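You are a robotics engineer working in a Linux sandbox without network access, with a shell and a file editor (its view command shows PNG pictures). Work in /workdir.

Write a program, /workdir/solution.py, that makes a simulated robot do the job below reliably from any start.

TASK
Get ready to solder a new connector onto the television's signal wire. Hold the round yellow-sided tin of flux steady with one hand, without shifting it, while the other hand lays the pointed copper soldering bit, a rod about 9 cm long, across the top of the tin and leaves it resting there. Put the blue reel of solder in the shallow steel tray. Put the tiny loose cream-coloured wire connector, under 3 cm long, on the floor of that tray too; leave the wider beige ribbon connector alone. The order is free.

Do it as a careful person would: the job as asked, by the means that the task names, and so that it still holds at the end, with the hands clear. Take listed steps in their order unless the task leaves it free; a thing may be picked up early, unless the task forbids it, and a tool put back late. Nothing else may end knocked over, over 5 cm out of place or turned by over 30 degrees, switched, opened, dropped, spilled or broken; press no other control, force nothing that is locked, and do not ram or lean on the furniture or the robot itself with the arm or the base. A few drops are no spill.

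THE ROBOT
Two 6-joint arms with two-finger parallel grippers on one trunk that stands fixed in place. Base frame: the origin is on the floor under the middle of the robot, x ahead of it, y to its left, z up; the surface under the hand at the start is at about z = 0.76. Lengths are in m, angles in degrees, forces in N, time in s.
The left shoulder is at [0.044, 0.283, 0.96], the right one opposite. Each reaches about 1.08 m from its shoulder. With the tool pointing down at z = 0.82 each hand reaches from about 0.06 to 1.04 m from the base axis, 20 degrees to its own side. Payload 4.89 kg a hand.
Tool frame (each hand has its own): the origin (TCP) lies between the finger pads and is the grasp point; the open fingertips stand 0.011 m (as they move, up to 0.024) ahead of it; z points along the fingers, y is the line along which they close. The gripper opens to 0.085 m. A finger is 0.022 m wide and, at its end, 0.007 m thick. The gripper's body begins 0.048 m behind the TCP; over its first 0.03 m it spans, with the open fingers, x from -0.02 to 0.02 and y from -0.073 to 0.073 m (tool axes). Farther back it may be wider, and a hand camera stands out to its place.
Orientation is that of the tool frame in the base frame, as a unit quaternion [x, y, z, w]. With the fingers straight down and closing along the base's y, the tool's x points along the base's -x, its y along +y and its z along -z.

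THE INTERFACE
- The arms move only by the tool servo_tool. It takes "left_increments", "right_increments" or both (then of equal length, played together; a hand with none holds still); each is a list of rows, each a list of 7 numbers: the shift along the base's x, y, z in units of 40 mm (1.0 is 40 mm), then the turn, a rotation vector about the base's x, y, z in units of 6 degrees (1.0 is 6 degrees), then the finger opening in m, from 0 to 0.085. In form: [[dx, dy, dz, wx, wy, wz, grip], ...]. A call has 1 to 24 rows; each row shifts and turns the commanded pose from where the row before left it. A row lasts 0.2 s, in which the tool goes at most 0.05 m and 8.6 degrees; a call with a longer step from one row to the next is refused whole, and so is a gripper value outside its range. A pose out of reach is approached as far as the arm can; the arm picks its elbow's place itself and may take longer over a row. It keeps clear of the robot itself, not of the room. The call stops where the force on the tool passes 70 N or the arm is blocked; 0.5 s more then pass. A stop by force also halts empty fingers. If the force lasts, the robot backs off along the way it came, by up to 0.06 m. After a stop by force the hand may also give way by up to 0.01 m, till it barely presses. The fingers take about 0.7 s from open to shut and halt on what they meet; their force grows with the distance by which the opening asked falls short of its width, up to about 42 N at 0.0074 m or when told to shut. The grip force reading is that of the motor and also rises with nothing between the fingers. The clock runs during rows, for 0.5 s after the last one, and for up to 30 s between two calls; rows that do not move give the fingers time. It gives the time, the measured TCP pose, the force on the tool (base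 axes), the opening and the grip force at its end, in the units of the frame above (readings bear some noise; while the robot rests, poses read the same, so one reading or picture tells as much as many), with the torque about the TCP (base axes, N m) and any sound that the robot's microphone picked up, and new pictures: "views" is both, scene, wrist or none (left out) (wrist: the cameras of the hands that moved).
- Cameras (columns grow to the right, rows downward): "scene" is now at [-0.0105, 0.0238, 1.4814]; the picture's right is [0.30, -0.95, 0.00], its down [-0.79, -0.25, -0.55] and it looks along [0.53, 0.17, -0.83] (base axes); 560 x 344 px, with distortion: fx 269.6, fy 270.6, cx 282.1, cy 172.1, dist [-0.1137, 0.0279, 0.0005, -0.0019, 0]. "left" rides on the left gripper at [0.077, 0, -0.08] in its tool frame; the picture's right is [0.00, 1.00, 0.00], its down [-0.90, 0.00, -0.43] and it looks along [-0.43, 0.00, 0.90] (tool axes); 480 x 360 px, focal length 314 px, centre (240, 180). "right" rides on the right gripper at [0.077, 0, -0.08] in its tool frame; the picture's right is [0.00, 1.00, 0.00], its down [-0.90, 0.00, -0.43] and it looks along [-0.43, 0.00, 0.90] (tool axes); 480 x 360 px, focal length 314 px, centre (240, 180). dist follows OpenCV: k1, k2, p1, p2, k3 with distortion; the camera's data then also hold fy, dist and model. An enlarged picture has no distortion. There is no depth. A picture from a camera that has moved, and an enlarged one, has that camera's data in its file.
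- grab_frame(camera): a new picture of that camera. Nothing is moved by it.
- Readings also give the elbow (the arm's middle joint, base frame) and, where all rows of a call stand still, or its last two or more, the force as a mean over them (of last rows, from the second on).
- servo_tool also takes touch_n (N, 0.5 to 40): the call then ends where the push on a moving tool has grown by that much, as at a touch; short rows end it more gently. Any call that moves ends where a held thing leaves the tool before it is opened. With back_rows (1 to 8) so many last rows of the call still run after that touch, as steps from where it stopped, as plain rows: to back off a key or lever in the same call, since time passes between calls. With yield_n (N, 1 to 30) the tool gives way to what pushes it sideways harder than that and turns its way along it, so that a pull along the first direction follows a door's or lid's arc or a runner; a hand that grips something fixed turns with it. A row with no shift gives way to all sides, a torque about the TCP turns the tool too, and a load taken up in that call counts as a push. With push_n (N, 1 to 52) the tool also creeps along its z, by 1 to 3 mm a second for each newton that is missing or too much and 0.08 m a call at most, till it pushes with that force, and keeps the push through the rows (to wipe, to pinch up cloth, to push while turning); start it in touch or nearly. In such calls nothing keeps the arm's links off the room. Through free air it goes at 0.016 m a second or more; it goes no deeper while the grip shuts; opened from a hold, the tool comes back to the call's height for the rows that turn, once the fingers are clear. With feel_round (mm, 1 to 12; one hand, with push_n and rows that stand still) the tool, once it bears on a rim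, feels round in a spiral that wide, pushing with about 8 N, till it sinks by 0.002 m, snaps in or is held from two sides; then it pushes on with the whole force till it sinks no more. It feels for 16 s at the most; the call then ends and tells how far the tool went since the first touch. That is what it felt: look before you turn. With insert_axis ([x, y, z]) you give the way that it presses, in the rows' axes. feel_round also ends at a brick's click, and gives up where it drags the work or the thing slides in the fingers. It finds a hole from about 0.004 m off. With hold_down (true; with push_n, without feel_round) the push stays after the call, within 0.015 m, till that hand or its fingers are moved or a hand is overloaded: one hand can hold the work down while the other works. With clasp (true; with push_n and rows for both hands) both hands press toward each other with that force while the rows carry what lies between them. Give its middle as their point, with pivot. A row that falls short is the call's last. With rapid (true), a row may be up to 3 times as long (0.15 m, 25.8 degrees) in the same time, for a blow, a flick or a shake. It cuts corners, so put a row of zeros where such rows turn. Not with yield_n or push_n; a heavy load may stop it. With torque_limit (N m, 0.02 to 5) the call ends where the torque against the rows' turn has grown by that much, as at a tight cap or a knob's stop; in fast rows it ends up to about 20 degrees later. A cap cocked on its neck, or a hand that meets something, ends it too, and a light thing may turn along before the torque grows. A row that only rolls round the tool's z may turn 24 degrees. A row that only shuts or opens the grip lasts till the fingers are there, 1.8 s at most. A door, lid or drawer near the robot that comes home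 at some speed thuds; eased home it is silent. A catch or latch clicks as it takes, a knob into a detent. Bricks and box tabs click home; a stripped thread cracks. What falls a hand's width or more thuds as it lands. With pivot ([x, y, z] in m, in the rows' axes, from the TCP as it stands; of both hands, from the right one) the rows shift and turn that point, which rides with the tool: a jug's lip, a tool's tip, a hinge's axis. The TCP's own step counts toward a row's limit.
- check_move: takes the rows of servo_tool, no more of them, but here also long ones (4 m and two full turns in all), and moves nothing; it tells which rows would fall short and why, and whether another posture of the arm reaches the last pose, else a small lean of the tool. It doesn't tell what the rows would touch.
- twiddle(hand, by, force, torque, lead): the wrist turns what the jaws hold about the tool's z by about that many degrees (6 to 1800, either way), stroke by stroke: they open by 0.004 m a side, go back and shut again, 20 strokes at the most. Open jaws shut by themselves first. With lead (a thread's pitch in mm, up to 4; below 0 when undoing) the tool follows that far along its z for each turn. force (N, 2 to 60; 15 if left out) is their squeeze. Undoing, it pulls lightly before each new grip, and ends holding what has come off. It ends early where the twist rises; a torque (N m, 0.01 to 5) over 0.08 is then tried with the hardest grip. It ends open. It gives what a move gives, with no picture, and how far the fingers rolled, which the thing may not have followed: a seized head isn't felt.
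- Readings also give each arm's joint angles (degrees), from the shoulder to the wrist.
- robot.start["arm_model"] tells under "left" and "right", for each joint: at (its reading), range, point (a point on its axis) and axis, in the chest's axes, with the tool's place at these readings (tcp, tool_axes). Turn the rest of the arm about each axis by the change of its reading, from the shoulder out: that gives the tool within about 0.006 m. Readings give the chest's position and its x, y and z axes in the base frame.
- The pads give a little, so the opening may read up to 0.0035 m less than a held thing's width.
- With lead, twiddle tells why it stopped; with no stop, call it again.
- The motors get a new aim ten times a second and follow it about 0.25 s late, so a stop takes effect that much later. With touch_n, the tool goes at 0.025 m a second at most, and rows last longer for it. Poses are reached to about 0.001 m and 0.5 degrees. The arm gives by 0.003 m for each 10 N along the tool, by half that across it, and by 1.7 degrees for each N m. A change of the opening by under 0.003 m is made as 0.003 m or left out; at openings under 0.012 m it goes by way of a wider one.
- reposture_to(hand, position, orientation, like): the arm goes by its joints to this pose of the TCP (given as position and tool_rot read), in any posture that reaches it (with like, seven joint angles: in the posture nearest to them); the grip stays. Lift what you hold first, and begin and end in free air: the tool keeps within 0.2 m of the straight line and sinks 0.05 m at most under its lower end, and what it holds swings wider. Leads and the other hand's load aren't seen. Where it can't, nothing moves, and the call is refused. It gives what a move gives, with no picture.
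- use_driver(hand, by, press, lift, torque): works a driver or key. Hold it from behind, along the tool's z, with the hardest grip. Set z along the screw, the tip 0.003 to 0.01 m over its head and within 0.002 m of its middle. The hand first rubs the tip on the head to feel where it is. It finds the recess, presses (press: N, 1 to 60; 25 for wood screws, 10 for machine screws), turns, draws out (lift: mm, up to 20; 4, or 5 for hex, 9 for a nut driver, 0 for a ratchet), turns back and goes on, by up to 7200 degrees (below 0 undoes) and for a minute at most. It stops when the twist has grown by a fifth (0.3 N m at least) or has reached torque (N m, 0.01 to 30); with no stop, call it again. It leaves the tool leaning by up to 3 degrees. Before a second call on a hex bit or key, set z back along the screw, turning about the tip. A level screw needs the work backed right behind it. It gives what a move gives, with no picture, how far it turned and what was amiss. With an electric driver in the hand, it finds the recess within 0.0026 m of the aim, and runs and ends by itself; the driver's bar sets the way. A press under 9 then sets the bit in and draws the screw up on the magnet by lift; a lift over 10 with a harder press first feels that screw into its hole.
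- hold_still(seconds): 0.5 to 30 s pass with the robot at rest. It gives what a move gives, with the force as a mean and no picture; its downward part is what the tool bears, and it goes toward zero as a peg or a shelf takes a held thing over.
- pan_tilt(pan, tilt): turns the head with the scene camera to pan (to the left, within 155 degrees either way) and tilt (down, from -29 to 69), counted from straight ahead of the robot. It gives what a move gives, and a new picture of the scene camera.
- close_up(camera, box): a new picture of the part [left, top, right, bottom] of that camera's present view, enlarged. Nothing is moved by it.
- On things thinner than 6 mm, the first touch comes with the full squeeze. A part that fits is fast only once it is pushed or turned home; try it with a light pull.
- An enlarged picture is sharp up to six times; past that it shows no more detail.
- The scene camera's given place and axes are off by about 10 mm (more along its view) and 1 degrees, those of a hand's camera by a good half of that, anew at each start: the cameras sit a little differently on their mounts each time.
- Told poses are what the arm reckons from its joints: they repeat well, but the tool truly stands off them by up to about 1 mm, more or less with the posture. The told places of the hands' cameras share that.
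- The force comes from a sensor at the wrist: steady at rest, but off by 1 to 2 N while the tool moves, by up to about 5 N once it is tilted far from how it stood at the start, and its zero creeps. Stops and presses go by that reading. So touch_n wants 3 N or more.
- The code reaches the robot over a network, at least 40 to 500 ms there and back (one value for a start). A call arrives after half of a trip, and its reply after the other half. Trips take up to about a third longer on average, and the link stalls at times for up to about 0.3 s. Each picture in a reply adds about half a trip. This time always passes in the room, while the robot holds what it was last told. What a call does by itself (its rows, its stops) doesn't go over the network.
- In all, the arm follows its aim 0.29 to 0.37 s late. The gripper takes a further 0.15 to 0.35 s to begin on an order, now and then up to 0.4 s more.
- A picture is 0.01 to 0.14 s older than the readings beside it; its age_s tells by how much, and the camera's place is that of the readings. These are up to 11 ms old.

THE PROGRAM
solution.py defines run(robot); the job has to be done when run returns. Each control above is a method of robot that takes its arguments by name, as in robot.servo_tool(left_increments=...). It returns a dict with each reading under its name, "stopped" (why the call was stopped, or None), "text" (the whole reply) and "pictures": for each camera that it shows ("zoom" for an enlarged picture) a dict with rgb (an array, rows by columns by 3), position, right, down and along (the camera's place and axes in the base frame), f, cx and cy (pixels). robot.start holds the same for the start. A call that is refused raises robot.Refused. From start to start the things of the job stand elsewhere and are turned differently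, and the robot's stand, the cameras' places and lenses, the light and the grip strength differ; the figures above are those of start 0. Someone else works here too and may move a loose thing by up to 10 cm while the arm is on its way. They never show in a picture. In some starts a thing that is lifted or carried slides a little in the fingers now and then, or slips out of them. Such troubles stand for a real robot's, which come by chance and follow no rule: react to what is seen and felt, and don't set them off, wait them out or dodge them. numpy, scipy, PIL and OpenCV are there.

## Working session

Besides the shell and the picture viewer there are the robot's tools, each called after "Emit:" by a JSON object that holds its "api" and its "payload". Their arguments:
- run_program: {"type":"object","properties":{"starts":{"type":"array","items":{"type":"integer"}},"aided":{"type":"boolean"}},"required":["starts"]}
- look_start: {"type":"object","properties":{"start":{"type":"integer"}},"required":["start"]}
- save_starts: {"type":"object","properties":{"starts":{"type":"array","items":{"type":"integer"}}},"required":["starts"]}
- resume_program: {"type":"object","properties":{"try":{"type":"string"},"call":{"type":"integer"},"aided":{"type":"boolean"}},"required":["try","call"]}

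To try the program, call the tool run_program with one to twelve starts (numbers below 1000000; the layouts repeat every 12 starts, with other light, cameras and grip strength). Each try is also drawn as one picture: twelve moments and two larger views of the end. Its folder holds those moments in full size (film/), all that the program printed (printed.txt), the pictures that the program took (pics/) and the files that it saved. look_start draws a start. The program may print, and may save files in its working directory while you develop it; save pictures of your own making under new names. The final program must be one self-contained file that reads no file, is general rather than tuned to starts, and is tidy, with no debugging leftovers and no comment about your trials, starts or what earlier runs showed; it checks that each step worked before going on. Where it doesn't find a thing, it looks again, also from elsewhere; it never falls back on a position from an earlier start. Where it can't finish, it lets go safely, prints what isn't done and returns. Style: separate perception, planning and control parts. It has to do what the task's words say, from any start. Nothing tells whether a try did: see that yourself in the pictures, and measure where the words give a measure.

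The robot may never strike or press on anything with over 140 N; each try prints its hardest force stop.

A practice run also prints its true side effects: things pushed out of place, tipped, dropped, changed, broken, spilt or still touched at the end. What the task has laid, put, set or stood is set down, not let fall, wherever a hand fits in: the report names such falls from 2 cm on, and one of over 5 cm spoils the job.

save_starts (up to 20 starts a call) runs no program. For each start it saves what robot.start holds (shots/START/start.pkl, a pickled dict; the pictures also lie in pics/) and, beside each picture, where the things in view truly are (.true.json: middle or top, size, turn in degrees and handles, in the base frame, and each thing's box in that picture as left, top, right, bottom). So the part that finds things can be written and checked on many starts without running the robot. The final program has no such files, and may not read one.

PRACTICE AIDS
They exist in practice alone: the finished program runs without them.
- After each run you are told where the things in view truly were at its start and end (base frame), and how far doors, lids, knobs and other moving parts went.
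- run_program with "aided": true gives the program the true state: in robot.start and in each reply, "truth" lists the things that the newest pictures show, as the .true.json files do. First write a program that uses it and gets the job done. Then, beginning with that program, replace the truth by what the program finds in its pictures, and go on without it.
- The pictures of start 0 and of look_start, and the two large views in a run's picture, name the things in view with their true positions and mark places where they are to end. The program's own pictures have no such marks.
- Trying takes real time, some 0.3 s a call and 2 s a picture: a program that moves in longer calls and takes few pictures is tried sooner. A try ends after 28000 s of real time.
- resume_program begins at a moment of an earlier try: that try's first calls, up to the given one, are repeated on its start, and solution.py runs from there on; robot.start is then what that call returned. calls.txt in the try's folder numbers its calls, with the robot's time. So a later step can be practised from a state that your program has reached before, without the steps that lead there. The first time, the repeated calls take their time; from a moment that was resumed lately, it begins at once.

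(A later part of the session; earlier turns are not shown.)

View /workdir/view/m.png

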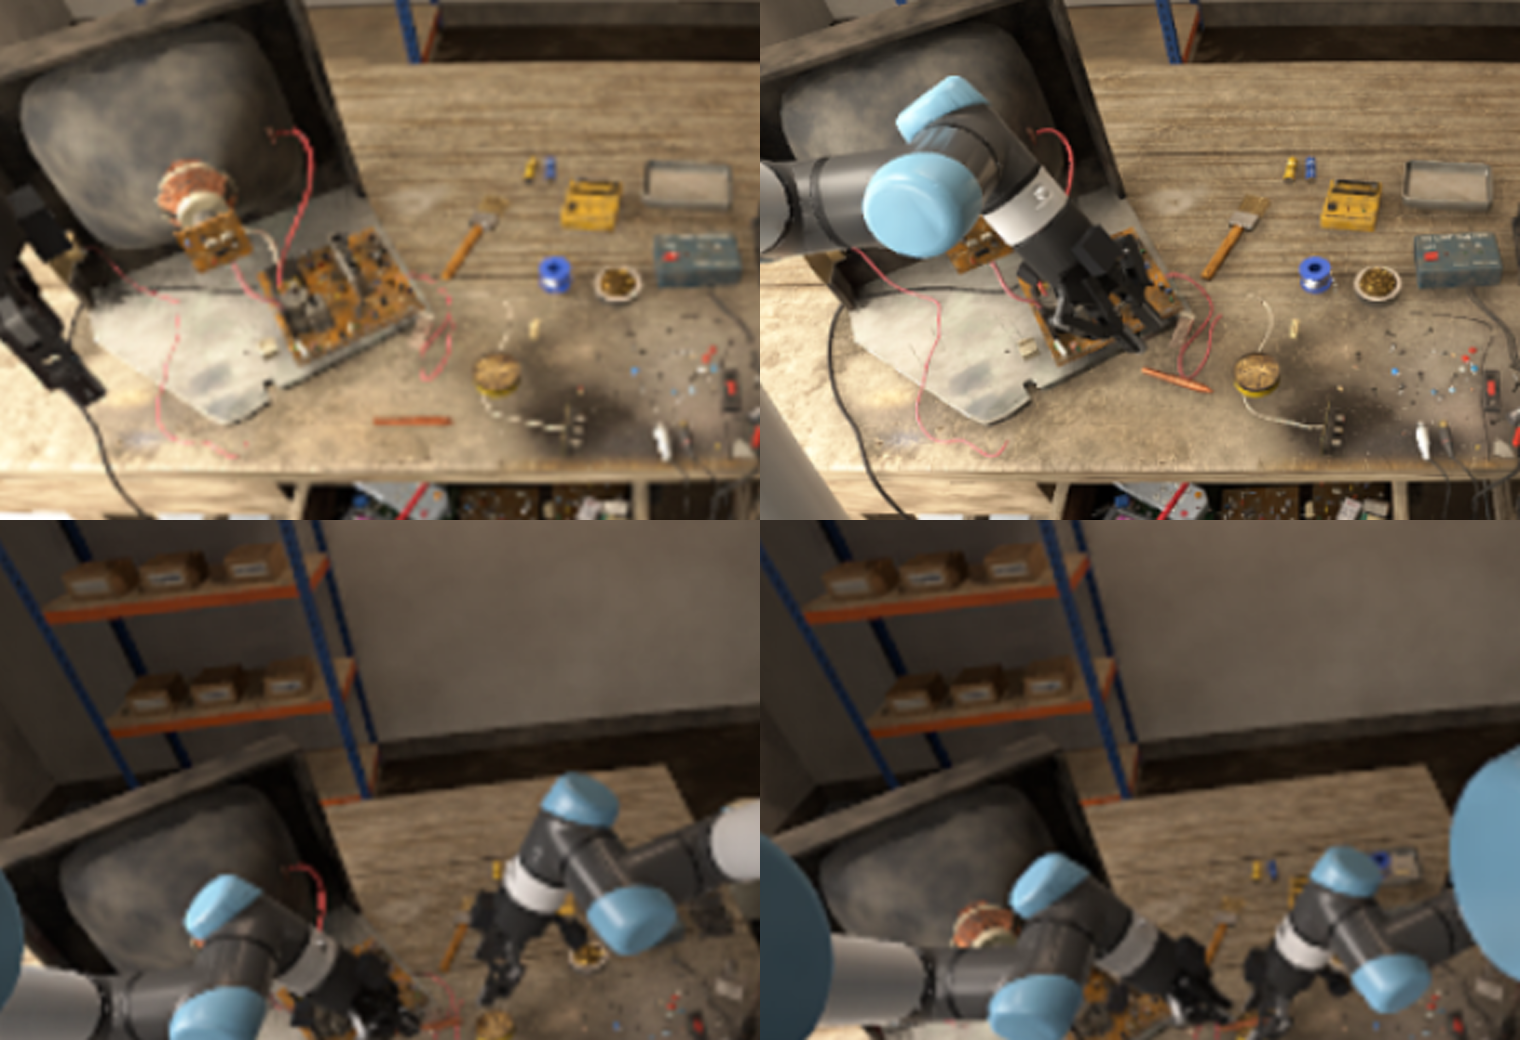

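```bash
cd /workdir && ls && wc -l src/*.py && cat src/a_geometry.py src/b_views.py src/c_relief.py
```

```text
__pycache__
dev
pics
runs
shots
solution.py
src
start0
view
  283 src/a_geometry.py
  162 src/b_views.py
   73 src/c_relief.py
  183 src/d_finding.py
  234 src/e_planning.py
  104 src/f_control.py
  253 src/g_job.py
 1292 total
"""Get a repair bench ready for soldering.

The reel of solder and the cream connector go into the steel tray. Then the right hand holds
the tin of flux while the left hand lays the copper bit across it.

The file has five parts: geometry, perception, planning, control and the job itself.
Lengths are in metres and angles in degrees, in the robot's base frame.
"""
import functools
import itertools
import math
from collections.abc import Callable
from dataclasses import dataclass, replace

import cv2
import numpy as np
from scipy import ndimage, sparse
from scipy.optimize import minimize
from scipy.sparse.csgraph import dijkstra
from scipy.spatial.transform import Rotation


class Setback(Exception):
    """A step did not work; it may be tried again."""


# ======================================================================================
# Geometry: frames and the hand
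# ======================================================================================

BENCH = 0.76
UP = np.array([0.0, 0.0, 1.0])

WIDE_OPEN = 0.085
FINGER_HALF_WIDTH = 0.011
CAMERA_PLACE = np.array([0.077, 0.0, -0.08])
CAMERA_TILT = 25.5


def heading(degrees):
    """The level unit vector at this angle from the base's x."""
    return np.array([math.cos(math.radians(degrees)), math.sin(math.radians(degrees)), 0.0])


def wrap(angle, period=360.0):
    return (angle + period / 2) % period - period / 2


def at_height(point, z):
    return np.array([point[0], point[1], z])


def level_distance(a, b):
    return math.hypot(a[0] - b[0], a[1] - b[1])


def tip_reach(opening):
    """How far the fingertips stand ahead of the TCP; they swing forward as they shut."""
    link = 0.057
    return 0.0237 - (link - math.sqrt(link ** 2 - (opening / 2 - 0.006) ** 2))


def finger_boxes(opening):
    """Both fingers as boxes (low corner, high corner) in the tool frame: the pads, then what is behind them."""
    tip, half = tip_reach(opening), opening / 2
    parts = [((-0.011, half, tip - 0.037), (0.011, half + 0.007, tip)),
             ((-0.011, half + 0.007, tip - 0.037), (0.011, half + 0.014, tip - 0.006)),
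             ((-0.014, half, tip - 0.058), (0.014, half + 0.027, tip - 0.040))]
    return np.array([box for low, high in parts
                     for box in ((low, high), ((low[0], -high[1], low[2]), (high[0], -low[1], high[2])))])


PALM_BOX = np.array([(-0.020, -0.073, -0.103), (0.020, 0.073, -0.036)])
WRIST_BOXES = np.array([((-0.038, -0.038, -0.160), (0.038, 0.038, -0.103)),
                        ((-0.054, -0.017, -0.119), (-0.031, 0.017, -0.083)),
                        ((0.038, -0.022, -0.120), (0.104, 0.022, -0.085))])


@dataclass(frozen=True)
class Pose:
    """A tool pose. The fingers point down, and by `lean` toward the heading `yaw`; they close
    level and square to that heading. The camera rides on the side away from the heading."""
    xyz: np.ndarray
    yaw: float = 0.0
    lean: float = 0.0

    def rotation(self):
        return Rotation.from_euler("ZY", [self.yaw, 180.0 - self.lean], degrees=True)

    def shifted(self, shift):
        return replace(self, xyz=self.xyz + shift)

    def raised_to(self, z):
        return replace(self, xyz=at_height(self.xyz, max(z, self.xyz[2])))

    def toward(self, other, share):
        return Pose(self.xyz + share * (other.xyz - self.xyz), self.yaw + share * (other.yaw - self.yaw),
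                    self.lean + share * (other.lean - self.lean))

    def to_base(self, points):
        return self.xyz + np.asarray(points) @ self.rotation.as_matrix().T

    def to_tool(self, points):
        return (np.asarray(points) - self.xyz) @ self.rotation.as_matrix()


@dataclass(frozen=True)
class Grid:
    """A raster in the base frame: rows run along x, columns along y. It may slope about its middle."""
    x0: float
    y0: float
    rows: int
    columns: int
    cell: float
    slope: tuple = (0.0, 0.0)

    @classmethod
    def around(cls, point, radius, cell):
        count = int(round(radius / cell))
        return cls(point[0] - count * cell, point[1] - count * cell, 2 * count + 1, 2 * count + 1, cell)

    @classmethod
    def of_work_area(cls, cell):
        """The part of the bench that the hands can reach."""
        return cls(0.31, -0.40, int(0.74 / cell), int(0.82 / cell), cell)

    def rising(self, yaw, pitch):
        return replace(self, slope=tuple(math.tan(math.radians(pitch)) * heading(yaw)[:2]))

    def point(self, row, column, z):
        rise = self.slope[0] * (row - self.rows // 2) + self.slope[1] * (column - self.columns // 2)
        return np.stack([self.x0 + row * self.cell, self.y0 + column * self.cell, z + rise * self.cell], axis=-1)

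    def points(self, z):
        return self.point(*np.indices((self.rows, self.columns)), z)

    def nearest(self, points):
        """The rows and columns of the cells nearest to these points."""
        return (np.clip(np.rint((points[..., 0] - self.x0) / self.cell).astype(int), 0, self.rows - 1),
                np.clip(np.rint((points[..., 1] - self.y0) / self.cell).astype(int), 0, self.columns - 1))


# ======================================================================================
# Geometry: the things of the job
#
# An outline gives the signed distance, below zero inside, of points (u, v) in a thing's own frame.
# ======================================================================================

REEL_RADIUS, REEL_HOLE, REEL_HEIGHT = 0.020, 0.0088, 0.026
TAIL_PATH, TAIL_HEIGHT = ((0.010, 0.0254, 0.049), (0.0183, 0.0202, 0.0171)), 0.020
CONNECTOR_LENGTH, CONNECTOR_WIDTH, CONNECTOR_HEIGHT = 0.026, 0.009, 0.007
SLOT_PITCH = 0.004
TIN_RADIUS, TIN_HEIGHT = 0.0275, 0.017
BIT_LENGTH, BIT_RADIUS = 0.096, 0.0052
BIT_PROFILE = ((-0.048, -0.008, -0.006, 0.030, 0.040, 0.048), (0.0044, 0.0044, 0.0055, 0.0055, 0.0038, 0.0008))
TRAY_LENGTH, TRAY_WIDTH, TRAY_CORNER, TRAY_FLOOR, TRAY_RIM = 0.126, 0.086, 0.011, 0.003, 0.020


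def box_distance(u, v, length, width, corner):
    a, b = np.abs(u) - length / 2 + corner, np.abs(v) - width / 2 + corner
    return np.hypot(np.maximum(a, 0), np.maximum(b, 0)) + np.minimum(np.maximum(a, b), 0) - corner


def reel_outline(u, v):
    return np.hypot(u, v) - REEL_RADIUS


def flange_outline(u, v):
    return np.maximum(reel_outline(u, v), REEL_HOLE - np.hypot(u, v))


def tail_outline(u, v):
    """The stiff end of the solder wire, which stands out from the reel."""
    half = TAIL_PATH[0][-1] / 2
    return np.maximum(np.abs(v - np.interp(u, *TAIL_PATH)), np.abs(u - half) - half) - 0.001


def tin_outline(u, v):
    return np.hypot(u, v) - TIN_RADIUS + 0.0007


def tray_outline(u, v):
    return box_distance(u, v, TRAY_LENGTH, TRAY_WIDTH, TRAY_CORNER)


def tray_wall_outline(u, v):
    return np.abs(tray_outline(u, v) + 0.001) - 0.001


def bit_outline(u, v):
    return np.maximum(np.abs(v) - np.interp(u, *BIT_PROFILE), np.abs(u) - BIT_LENGTH / 2)


def connector_outline(u, v):
    return box_distance(u, v, CONNECTOR_LENGTH, CONNECTOR_WIDTH - 0.0005, 0.0008)


def slotted_outline(u, v):
    slots = np.min([box_distance(u - n * SLOT_PITCH, v, 0.002, 0.005, 0.0) for n in np.arange(-2.5, 3)], axis=0)
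    return np.maximum(connector_outline(u, v), -slots)


@dataclass(frozen=True)
class Shape:
    """A kind of thing: the room that it takes, and how it looks from above."""
    name: str
    parts: tuple            # outline and top of each solid part; the part to grasp comes first
    face: Callable          # the outline that is looked for
    height: float           # of that outline
    reach: float            # of that outline from its middle
    period: float           # the turn after which it looks the same; 0 if it is round
    cell: float             # the fineness at which it is looked at
    tint: tuple             # a mix of the logs of red, green and blue, which is higher by 1 or more
    tinted: tuple           # in this band of distances from the outline
    untinted: tuple         # than in this one
    least_score: float
    pitch: float = 0.0      # by which its front end is raised

    @property
    def margin(self):
        return self.reach + self.untinted[1]

    @property
    def yaw_step(self):
        return math.degrees(3.0 * self.cell / self.reach)

    def rim(self):
        """The corners of the convex figure round all its parts."""
        points = Grid.around((0, 0), TRAY_LENGTH, 0.001).points(0.0)[..., :2]
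        inside = np.any([outline(points[..., 0], points[..., 1]) < 0.0005 for outline, _ in self.parts], axis=0)
        return cv2.convexHull(np.float32(points[inside]))[:, 0]


REEL = Shape("reel of solder", ((reel_outline, REEL_HEIGHT), (tail_outline, TAIL_HEIGHT)),
             flange_outline, REEL_HEIGHT, reach=REEL_RADIUS, period=0, cell=0.001,
             tint=(-2.0, 0.0, 2.0), tinted=(-1, -0.001), untinted=(0.004, 0.014), least_score=0.40)
TIN = Shape("tin of flux", ((tin_outline, TIN_HEIGHT),),
            tin_outline, TIN_HEIGHT, reach=TIN_RADIUS, period=0, cell=0.001,
            tint=(0.0, 11.0, -11.0), tinted=(0.0, 0.004), untinted=(0.014, 0.02), least_score=0.36)
TRAY = Shape("tray", ((tray_outline, TRAY_FLOOR), (tray_wall_outline, TRAY_RIM)),
             tray_outline, TRAY_RIM, reach=0.6 * TRAY_LENGTH, period=180, cell=0.0012,
             tint=(-9.0, 0.0, 9.0), tinted=(-0.005, 0.001), untinted=(0.01, 0.016), least_score=0.36)
BIT = Shape("copper bit", ((bit_outline, 2 * BIT_RADIUS),),
            bit_outline, BIT_RADIUS, reach=BIT_LENGTH / 2, period=360, cell=0.001,
            tint=(3.5, -3.5, 0.0), tinted=(-1, -0.001), untinted=(0.003, 0.008), least_score=0.38)
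CONNECTOR = Shape("cream connector", ((connector_outline, CONNECTOR_HEIGHT),),
                  slotted_outline, CONNECTOR_HEIGHT, reach=0.53 * CONNECTOR_LENGTH, period=180, cell=0.0006,
                  tint=(0.7, 4.9, -3.5), tinted=(-1, -0.0003), untinted=(0.002, 0.006), least_score=0.09)
TUMBLED_CONNECTOR = replace(CONNECTOR, face=connector_outline, height=0.006, least_score=0.45)
LEANING_BIT = replace(BIT, parts=((bit_outline, 0.036),), height=0.015, least_score=0.34, pitch=12.0)
FALLEN_FORMS = {CONNECTOR: (TUMBLED_CONNECTOR,), BIT: (LEANING_BIT,)}


@dataclass(frozen=True)
class Thing:
    """A thing in its place: the middle of its underside, its turn, and how well it was seen there."""
    shape: Shape
    foot: np.ndarray
    yaw: float = 0.0
    score: float = 0.0

    @property
    def middle(self):
        """Of the outline that is looked for."""
        return self.foot + self.shape.height * UP

    @property
    def rotation(self):
        return Rotation.from_euler("ZY", [self.yaw, -self.shape.pitch], degrees=True)

    def to_base(self, points):
        points = np.asarray(points)
        return self.foot + points[..., :1] * heading(self.yaw) + points[..., 1:] * heading(self.yaw + 90)

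    def to_own(self, points):
        offsets = np.asarray(points) - self.foot
        return offsets @ heading(self.yaw), offsets @ heading(self.yaw + 90)

    def corners(self):
        rim = self.to_base(self.shape.rim)
        return np.vstack([rim, rim + max(top for _, top in self.shape.parts) * UP])


# ======================================================================================
# Perception: pictures, plan views and the cameras' true mounts
# ======================================================================================

class Mount:
    """How a hand's camera truly sits: a shift and a turn from its told place, in its own axes."""

    def __init__(self):
        self.error = np.zeros(6)


class View:
    """One picture of a hand's camera, with the pixels that the hand itself hides."""

    def __init__(self, picture, mount, pose, opening):
        self.rgb = np.ascontiguousarray(picture["rgb"], dtype=np.float32)
        self.mount, self.pose = mount, pose
        self.told_place = np.array(picture["position"], dtype=float)
        self.told_axes = np.column_stack([picture["right"], picture["down"], picture["along"]])
        self.f, self.centre = picture["f"], np.array([picture["cx"], picture["cy"]]) - 0.5
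        self.clear = self._clear_of_hand(pose, opening)
        self.usual_logs = np.median(np.log(self.rgb[self.clear > 0][::7] + 10.0), axis=0)

    def _clear_of_hand(self, pose, opening):
        margin = 0.002 if self.mount.error.any() else 0.008
        boxes = [(np.maximum(low - margin, [-1, -1, -0.06]), high + margin)
                 for low, high in (*finger_boxes(opening), PALM_BOX)]
        return self.clear_of([pose.to_base(list(itertools.product(*zip(*box)))) for box in boxes])

    def clear_of(self, bodies):
        """The pixels that none of these convex bodies covers; each is given by its corners."""
        clear = np.full(self.rgb.shape[:2], 255, np.uint8)
        for corners in bodies:
            pixels = np.clip(self.project(corners), -9999, 9999)
            cv2.fillConvexPoly(clear, cv2.convexHull(pixels.round().astype(np.int32)), 0)
        return clear

    def camera(self, error=None):
        """The camera's place, and its axes (right, down, along) as columns."""
        error = self.mount.error if error is None else error
        return (self.told_place + self.told_axes @ error[:3],
                self.told_axes @ Rotation.from_rotvec(error[3:]).as_matrix())

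    def project(self, points):
        place, axes = self.camera()
        local = (np.asarray(points) - place) @ axes
        return self.centre + self.f * local[..., :2] / np.maximum(local[..., 2:], 1e-3)

    def ground(self, pixels, z, error=None):
        """Where the rays of these pixels meet the level plane at height z."""
        place, axes = self.camera(error)
        flat = (np.asarray(pixels) - self.centre) / self.f
        rays = flat @ axes[:, :2].T + axes[:, 2]
        return place + rays * ((z - place[2]) / rays[..., 2:])

    def pixel_size(self, point):
        """The length that one pixel spans at this point."""
        place, axes = self.camera()
        return float((np.asarray(point) - place) @ axes[:, 2]) / self.f

    def apart(self, a, b):
        """The distance between two points, square to the line of sight."""
        return float(np.linalg.norm(self.project(a) - self.project(b))) * self.pixel_size(a)

    def sample(self, image, points):
        """The image's values at these points, and which of them are in view."""
        pixels = np.float32(self.project(points)).reshape(-1, points.shape[-2], 2)
        return (cv2.remap(image, pixels, None, cv2.INTER_LINEAR).reshape(points.shape[:-1]),
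                cv2.remap(self.clear, pixels, None, cv2.INTER_NEAREST).reshape(points.shape[:-1]) > 0)

    def plan(self, grid, z, image=None):
        """The picture as seen from straight above, true to scale at height z, and its valid cells."""
        place, axes = self.camera()
        lens = np.array([[self.f, 0, self.centre[0]], [0, self.f, self.centre[1]], [0, 0, 1]])
        corner = grid.point(0, 0, z)
        steps = np.column_stack([grid.point(0, 1, z) - corner, grid.point(1, 0, z) - corner, corner - place])
        warp, size = lens @ axes.T @ steps, (grid.columns, grid.rows)
        if image is None:
            fineness = grid.cell / self.pixel_size(grid.point(grid.rows / 2, grid.columns / 2, z))
            image = blurred(self.rgb, 0.4 * fineness) if 1.5 < fineness < 20 else self.rgb
        values = cv2.warpPerspective(image, warp, size, flags=cv2.INTER_LINEAR | cv2.WARP_INVERSE_MAP,
                                     borderMode=cv2.BORDER_REPLICATE)
        valid = cv2.warpPerspective(self.clear, warp, size, flags=cv2.INTER_NEAREST | cv2.WARP_INVERSE_MAP) > 0
        depth = np.add.outer(warp[2, 1] * np.arange(grid.rows), warp[2, 0] * np.arange(grid.columns)) + warp[2, 2]
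        return values, valid & (depth > 0.03)


def blurred(image, sigma):
    return cv2.GaussianBlur(image, (0, 0), sigma)


def brightness(rgb):
    return np.log(rgb.mean(axis=-1) + 8.0)


def grain(rgb, fine, coarse):
    """The fine texture of a picture, free of light and shade."""
    light = brightness(rgb)
    return blurred(light, fine) - blurred(light, coarse)


WORK_AREA = Grid.of_work_area(0.001)


def parabola_peak(before, peak, after):
    return 0.5 * (before - after) / min(before - 2 * peak + after, -1e-6)


def match_patches(first, second, search):
    """Pairs of grid cells at which two plan views show the same patch of the bench."""
    (image_a, valid_a), (image_b, valid_b) = first, second
    half, reach = 14, 14 + search
    usable = (ndimage.minimum_filter(valid_a, 2 * half + 1, mode="constant")
              & ndimage.minimum_filter(valid_b, 2 * reach + 1, mode="constant"))
    pairs = []
    for row, column in np.argwhere(usable[::20, ::20]) * 20:
        patch = image_a[row - half:row + half + 1, column - half:column + half + 1]
        window = image_b[row - reach:row + reach + 1, column - reach:column + reach + 1]
        fit = cv2.matchTemplate(window, patch, cv2.TM_CCOEFF_NORMED)
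        i, j = np.unravel_index(fit.argmax(), fit.shape)
        if fit[i, j] < 0.55 or not (0 < i < 2 * search and 0 < j < 2 * search):
            continue
        pairs.append([row, column, row + i - search + parabola_peak(*fit[i - 1:i + 2, j]),
                      column + j - search + parabola_peak(*fit[i, j - 1:j + 2])])
    return np.reshape(pairs, (-1, 4))


def calibrate(views):
    """Set the cameras' mounts so that all views agree on where the bench's grain lies.
    Returns, for the least certain mount, how many matched patches agree to within a millimetre."""
    mounts = list(dict.fromkeys(view.mount for view in views))
    spread = np.tile([0.005] * 3 + [math.radians(0.6)] * 3, len(mounts))
    for search, tolerance in ((22, 0.003), (6, 0.0008), (3, 0.0004)):
        plans = [view.plan(WORK_AREA, BENCH) for view in views]
        plans = [(np.clip(grain(rgb, 1.0, 4.0), -0.06, 0.06), valid) for rgb, valid in plans]
        links = []
        for (a, plan_a), (b, plan_b) in itertools.combinations(zip(views, plans), 2):
            cells = match_patches(plan_a, plan_b, search)
            if len(cells):
                links.append((a, a.project(WORK_AREA.point(cells[:, 0], cells[:, 1], BENCH)),
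                              b, b.project(WORK_AREA.point(cells[:, 2], cells[:, 3], BENCH))))
        if not links:
            return 0

        def gaps(scaled):
            errors = dict(zip(mounts, (scaled * spread).reshape(-1, 6)))
            return [np.linalg.norm(a.ground(in_a, BENCH, errors[a.mount]) - b.ground(in_b, BENCH, errors[b.mount]),
                                   axis=1) for a, in_a, b, in_b in links]

        def misfit(scaled):
            ratio = np.concatenate(gaps(scaled)) / tolerance
            return np.sum(ratio ** 2 / (1 + ratio ** 2)) + scaled @ scaled

        start = np.concatenate([mount.error for mount in mounts]) / spread
        best = minimize(misfit, start, method="BFGS", options={"maxiter": 60, "gtol": 0.05}).x
        for mount, error in zip(mounts, (best * spread).reshape(-1, 6)):
            mount.error = error
    agreeing = [int(np.sum(gap < 0.001)) for gap in gaps(best)]
    return min(sum(count for count, (a, _, b, _) in zip(agreeing, links) if mount in (a.mount, b.mount))
               for mount in mounts)


# ======================================================================================
# Perception: the relief of the bench
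# ======================================================================================

RELIEF_GRID = Grid.of_work_area(0.0015)
RELIEF_LEVELS = np.concatenate([np.arange(0, 32, 2), np.arange(32, 80, 4), np.arange(80, 170, 6)]) / 1000


def stereo_features(view, bodies):
    """A picture's texture at an even contrast, its two hues, and which pixels count: not the bodies'."""
    counts = np.float32(cv2.erode(view.clear & view.clear_of(bodies), np.ones((5, 5))) > 0)

    def mean(image, sigma):
        return blurred(image * counts, sigma) / (blurred(counts, sigma) + 1e-4)

    logs = np.log(blurred(view.rgb, 0.7) + 10.0) - view.usual_logs
    light = logs.mean(axis=-1)
    texture = light - mean(light, 3.0)
    texture /= np.sqrt(mean(texture ** 2, 2.0) + 0.012 ** 2)
    return np.dstack([texture, (logs[..., :2] - logs[..., 1:]) / 0.15, counts])


def agreement_at(level, views, features):
    """How alike the views are at each cell, if all that they show lay at this level."""
    sums, squares = np.zeros((2, RELIEF_GRID.rows, RELIEF_GRID.columns, 4), np.float32)
    for view, image in zip(views, features):
        values, valid = view.plan(RELIEF_GRID, BENCH + level, image)
        valid = (valid & (values[..., 3] > 0.99)).view(np.uint8)
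        cv2.accumulate(values, sums, valid)
        cv2.accumulateSquare(values, squares, valid)
    count = sums[..., 3]
    pairs = count * (count - 1)
    weight = 1 / (pairs + 3)
    spread = count[..., None] * squares - sums ** 2
    hue_gap = (spread[..., 1] + spread[..., 2]) * weight
    shared = (sums[..., 0] ** 2 - squares[..., 0]) * weight - 0.25 * hue_gap / (1 + hue_gap)
    energy = squares[..., 0] * np.maximum(count - 1, 0) * weight + 0.25
    return sum(share * blurred(shared, window) / blurred(energy, window) for share, window in ((0.6, 1.6), (0.4, 5.0)))


def measure_relief(views, bodies):
    """The height over the bench of all but the given bodies: the level at which the views agree best."""
    features = [stereo_features(view, bodies) for view in views]
    agreement = np.array([agreement_at(level, views, features) - 0.8 * level for level in RELIEF_LEVELS])
    balance = sum(np.where(valid, values[..., 3] - 0.6, 0) for values, valid in
                  (view.plan(RELIEF_GRID, BENCH, image) for view, image in zip(views, features)))
    hidden = balance < -0.5
    sure = ndimage.grey_opening(blurred(agreement.max(axis=0), 4.0), 9) > 0.13
    heights = ndimage.median_filter(RELIEF_LEVELS[agreement.argmax(axis=0)] * (sure & ~hidden), 5)
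    heights = np.minimum(heights, np.maximum(ndimage.grey_opening(heights, 9), 0.03))
    return Relief(BENCH + np.where(sure | hidden, heights, ndimage.maximum_filter(heights * sure, 21)))


class Relief:
    """The z of the highest surface at each cell."""

    def __init__(self, tops):
        self.tops = np.float32(tops)
        self._widened = {}

    def with_parts(self, thing, parts):
        u, v = thing.to_own(RELIEF_GRID.points(BENCH))
        return Relief(np.max([self.tops, *((outline(u, v) < 0.001) * (thing.foot[2] + top) for outline, top in parts)],
                             axis=0))

    def top(self, points, margin):
        """The z of the highest surface within the margin of each point."""
        if margin not in self._widened:
            size = 2 * round(margin / RELIEF_GRID.cell) + 1
            self._widened[margin] = cv2.dilate(self.tops, cv2.getStructuringElement(cv2.MORPH_ELLIPSE, (size, size)))
        return self._widened[margin][RELIEF_GRID.nearest(points)]
```

```bash
cd /workdir && cat src/d_finding.py
```

```text
# ======================================================================================
# Perception: finding things by their outlines and tints
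# ======================================================================================

def edge_field(logs):
    """Edges as vectors of their doubled angle, so that their sense does not count; none is longer than 1."""
    channels = blurred(np.dstack([logs.mean(axis=-1), 1.5 * (logs[..., :2] - logs[..., 1:])]), 0.8)
    along_x, along_y = np.gradient(channels, axis=(0, 1))
    xx, yy, xy = (blurred(product.sum(axis=-1), 0.6) for product in (along_x ** 2, along_y ** 2, along_x * along_y))
    scale = xx + yy + 0.5 * blurred(xx + yy, 3.0) + 0.03 ** 2
    return np.dstack([xx - yy, 2 * xy]) / scale[..., None]


def evidence(shape, views, grid, floor):
    """Edges and tint at the height of the shape's outline, as a mean over the views, and where any of them sees.
    What just one of several views shows counts half."""
    sums = np.zeros((grid.rows, grid.columns, 3), np.float32)
    count = np.zeros((grid.rows, grid.columns, 1), np.float32)
    for view in views:
        rgb, valid = view.plan(grid, floor + shape.height)
        if valid.any():
            logs = np.log(rgb + 10.0) - view.usual_logs
            sums += np.dstack([edge_field(logs), logs @ np.float32(shape.tint)]) * valid[..., None]
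            count += valid[..., None]
    return np.dstack([sums / np.maximum(count, 2 if len(views) > 1 else 1), np.sign(count)])


def stencils(shape, yaw, cell):
    """The outline's edges, its weight and the two bands, as filters for this turn of the shape."""
    distance = shape.face(*Thing(shape, np.zeros(3), yaw).to_own(Grid.around((0, 0), shape.margin, cell).points(0.0)))
    slope_x, slope_y = np.gradient(distance)
    angle = 2 * np.arctan2(slope_y, slope_x)
    line = np.exp(-0.5 * (distance / (0.7 * cell)) ** 2)
    line /= line.sum()
    bands = [(low < distance) & (distance < high) for low, high in (shape.tinted, shape.untinted)]
    return np.float32([line * np.cos(angle), line * np.sin(angle), line, *(band / band.sum() for band in bands)])


def correlate(image, stencil):
    return cv2.filter2D(image, -1, stencil, borderType=cv2.BORDER_CONSTANT)


def under(image, stencil):
    """The same, at just those places where the stencil lies wholly on the image."""
    return cv2.matchTemplate(image, stencil, cv2.TM_CCORR)


def candidates(shape, views, grid, floor, count=4):
    """The likeliest places and turns of the shape on this grid, from a search at half its fineness."""
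    fields = evidence(shape, views, grid, floor)[:grid.rows // 2 * 2, :grid.columns // 2 * 2]
    edge_a, edge_b, tint, _ = cv2.split(cv2.resize(fields, None, fx=0.5, fy=0.5, interpolation=cv2.INTER_AREA))
    yaws = np.arange(0, min(shape.period, 180) or 1, shape.yaw_step)
    scores = []
    for yaw in yaws:
        line_a, line_b, _, tinted, untinted = stencils(shape, yaw, 2 * grid.cell)
        edges = correlate(edge_a, line_a) + correlate(edge_b, line_b)
        scores.append(edges * np.clip(correlate(tint, tinted - untinted), 0, 1))
    best, turn = np.max(scores, axis=0), np.argmax(scores, axis=0)
    peaks = np.argwhere(best == ndimage.maximum_filter(best, 5))
    peaks = peaks[np.argsort(-best[tuple(peaks.T)])[:count]]
    return [Thing(shape, grid.point(2 * row + 0.5, 2 * column + 0.5, floor), yaws[turn[row, column]])
            for row, column in peaks]


def refine(thing, views, slack=0.008):
    """The best fit of a thing, either way round, within the slack of where it is thought to be."""
    turns = range(0, thing.shape.period or 1, 180)
    return max((fit for turn in turns for fit in nearby_fits(replace(thing, yaw=thing.yaw + turn), views, slack)),
               key=lambda fit: fit.score)


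def nearby_fits(thing, views, slack):
    """The best fit for each of a few turns close to the thing's own."""
    shape, floor = thing.shape, thing.foot[2]
    grid = Grid.around(thing.foot, shape.margin + slack, shape.cell).rising(thing.yaw, shape.pitch)
    edge_a, edge_b, tint, seen = cv2.split(evidence(shape, views, grid, floor))
    for yaw in thing.yaw + shape.yaw_step * (np.linspace(-1, 1, 9) if shape.period else np.zeros(1)):
        line_a, line_b, line, tinted, untinted = stencils(shape, yaw, grid.cell)
        edges = (under(edge_a, line_a) + under(edge_b, line_b)) / np.maximum(under(seen, line), 0.6)
        contrast = (under(tint, tinted) / np.maximum(under(seen, tinted), 0.2)
                    - under(tint, untinted) / np.maximum(under(seen, untinted), 0.2))
        score = edges * np.clip(contrast, 0, 1)
        row, column = np.unravel_index(score.argmax(), score.shape)
        near = np.pad(edges, 1, mode="reflect")[row:row + 3, column:column + 3]
        shift = np.clip([parabola_peak(*near[:, 1]), parabola_peak(*near[1])], -0.5, 0.5) + len(line) // 2
        foot = at_height(grid.point(row + shift[0], column + shift[1], floor), floor)
        yield Thing(shape, foot, wrap(yaw), float(score[row, column]))


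def suspects(shape, views, support, lost_at):
    """For each face that a thing may show, a list of its likeliest fits. It may be on the bench or on its
    support; near the point at which it left the fingers, it may also lie on something else, or askew."""
    places = [(shape, Grid.of_work_area(shape.cell), BENCH)]
    if support:
        places.append((shape, Grid.around(support.foot, support.shape.reach + shape.margin, shape.cell),
                       support.foot[2] + support.shape.parts[0][1]))
    usual_floors = [floor for _, _, floor in places]
    if lost_at is not None:
        near = Grid.around(lost_at, 0.07 + shape.margin, shape.cell)
        places += [(form, near, BENCH + rise) for form in (shape, *FALLEN_FORMS.get(shape, ()))
                   for rise in ([0.0] if form.pitch else np.arange(0, 0.04, 0.004))]
    for _, group in itertools.groupby(places, key=lambda place: place[0].face):
        fits = [refine(rough, views) for form, grid, floor in group for rough in candidates(form, views, grid, floor)]
        kept = []
        for fit in sorted(fits, key=lambda fit: -fit.score * (1.0 if fit.foot[2] in usual_floors else 0.85)):
            if fit.score > fit.shape.least_score / 3 and all(level_distance(fit.foot, k.foot) > 0.01 for k in kept):
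                kept.append(fit)
        yield kept


def vantages(thing, views, count=3):
    """The poses of those views that show the thing best: nearest to straight from above."""
    def slant(view):
        place = view.camera()[0]
        return level_distance(place, thing.foot) / (place[2] - thing.foot[2])

    showing = [view for view in views if view.sample(view.clear, thing.corners())[1].all()]
    return [view.pose for view in sorted(showing, key=slant)[:count]]


def turned_by_tail(reel, views):
    """The reel, turned so that its tail lies on the thin pale line that the views show; None if they show none."""
    along = np.linspace(0.016, TAIL_PATH[0][-1], 34)
    strips = np.stack(np.broadcast_arrays(along, np.interp(along, *TAIL_PATH) + np.arange(-8, 9)[:, None] * 0.0004), -1)
    yaws = np.arange(-180.0, 180.0)
    points = np.array([replace(reel, yaw=yaw).to_base(strips) for yaw in yaws]) + TAIL_HEIGHT * UP
    total = np.zeros(len(yaws))
    for view in views:
        blue, seen = view.sample(blurred(np.log(view.rgb[..., 2] + 10), 0.6), points)
        ridge = (blue[:, 4:-4] - np.maximum(blue[:, :-8], blue[:, 8:])) * seen[:, 4:-4]
        total += np.clip(ridge / 0.2, 0, 1).mean(axis=-1).max(axis=-1)
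    total = ndimage.gaussian_filter1d(total, 1.0, mode="wrap")
    best = yaws[total.argmax()]
    return replace(reel, yaw=best) if total.max() > 1.5 * total[np.abs(wrap(yaws - best)) > 15].max() else None


def shows_slots(connector, views):
    """Whether the views show the row of dark slots that sets the connector apart from other pale things."""
    along = (np.arange(48) - 23.5) * 0.0005
    strip = np.stack(np.broadcast_arrays(along, np.linspace(-0.0015, 0.0015, 5)[:, None]), -1)
    showing = 0
    for view in views:
        light, seen = view.sample(brightness(view.rgb), connector.to_base(strip) + CONNECTOR_HEIGHT * UP)
        profile = light.mean(axis=0) - light.mean()
        ripple = abs(np.mean(profile * np.exp(2j * np.pi * along / SLOT_PITCH))) * math.sqrt(2)
        showing += seen.all() and ripple > max(0.7 * profile.std(), 0.04)
    return showing >= min(len(views), 2)


def beyond_doubt(thing, views):
    return thing.score >= thing.shape.least_score and (thing.shape is not CONNECTOR or shows_slots(thing, views))


def recognised(thing, views):
    """The thing with its turn, if these views leave no doubt about either; else None."""
    if not beyond_doubt(thing, views):
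        return None
    return turned_by_tail(thing, views) if thing.shape is REEL else thing


class Scene:
    """What a survey shows: the things of the job, by name, and the relief of everything else."""

    def __init__(self, views, things):
        self.things = things
        self.background = measure_relief(views, [thing.corners() for thing in things.values()])

    def __getitem__(self, shape):
        if shape.name not in self.things:
            raise Setback(f"the {shape.name} was not found")
        return self.things[shape.name]

    def note(self, thing):
        self.things[thing.shape.name] = thing

    def obstacles(self, *grasped):
        """The relief of everything but what is to be grasped of these things."""
        relief, names = self.background, [thing.shape.name for thing in grasped]
        for name, thing in self.things.items():
            relief = relief.with_parts(thing, thing.shape.parts[1:] if name in names else thing.shape.parts)
        return relief
```

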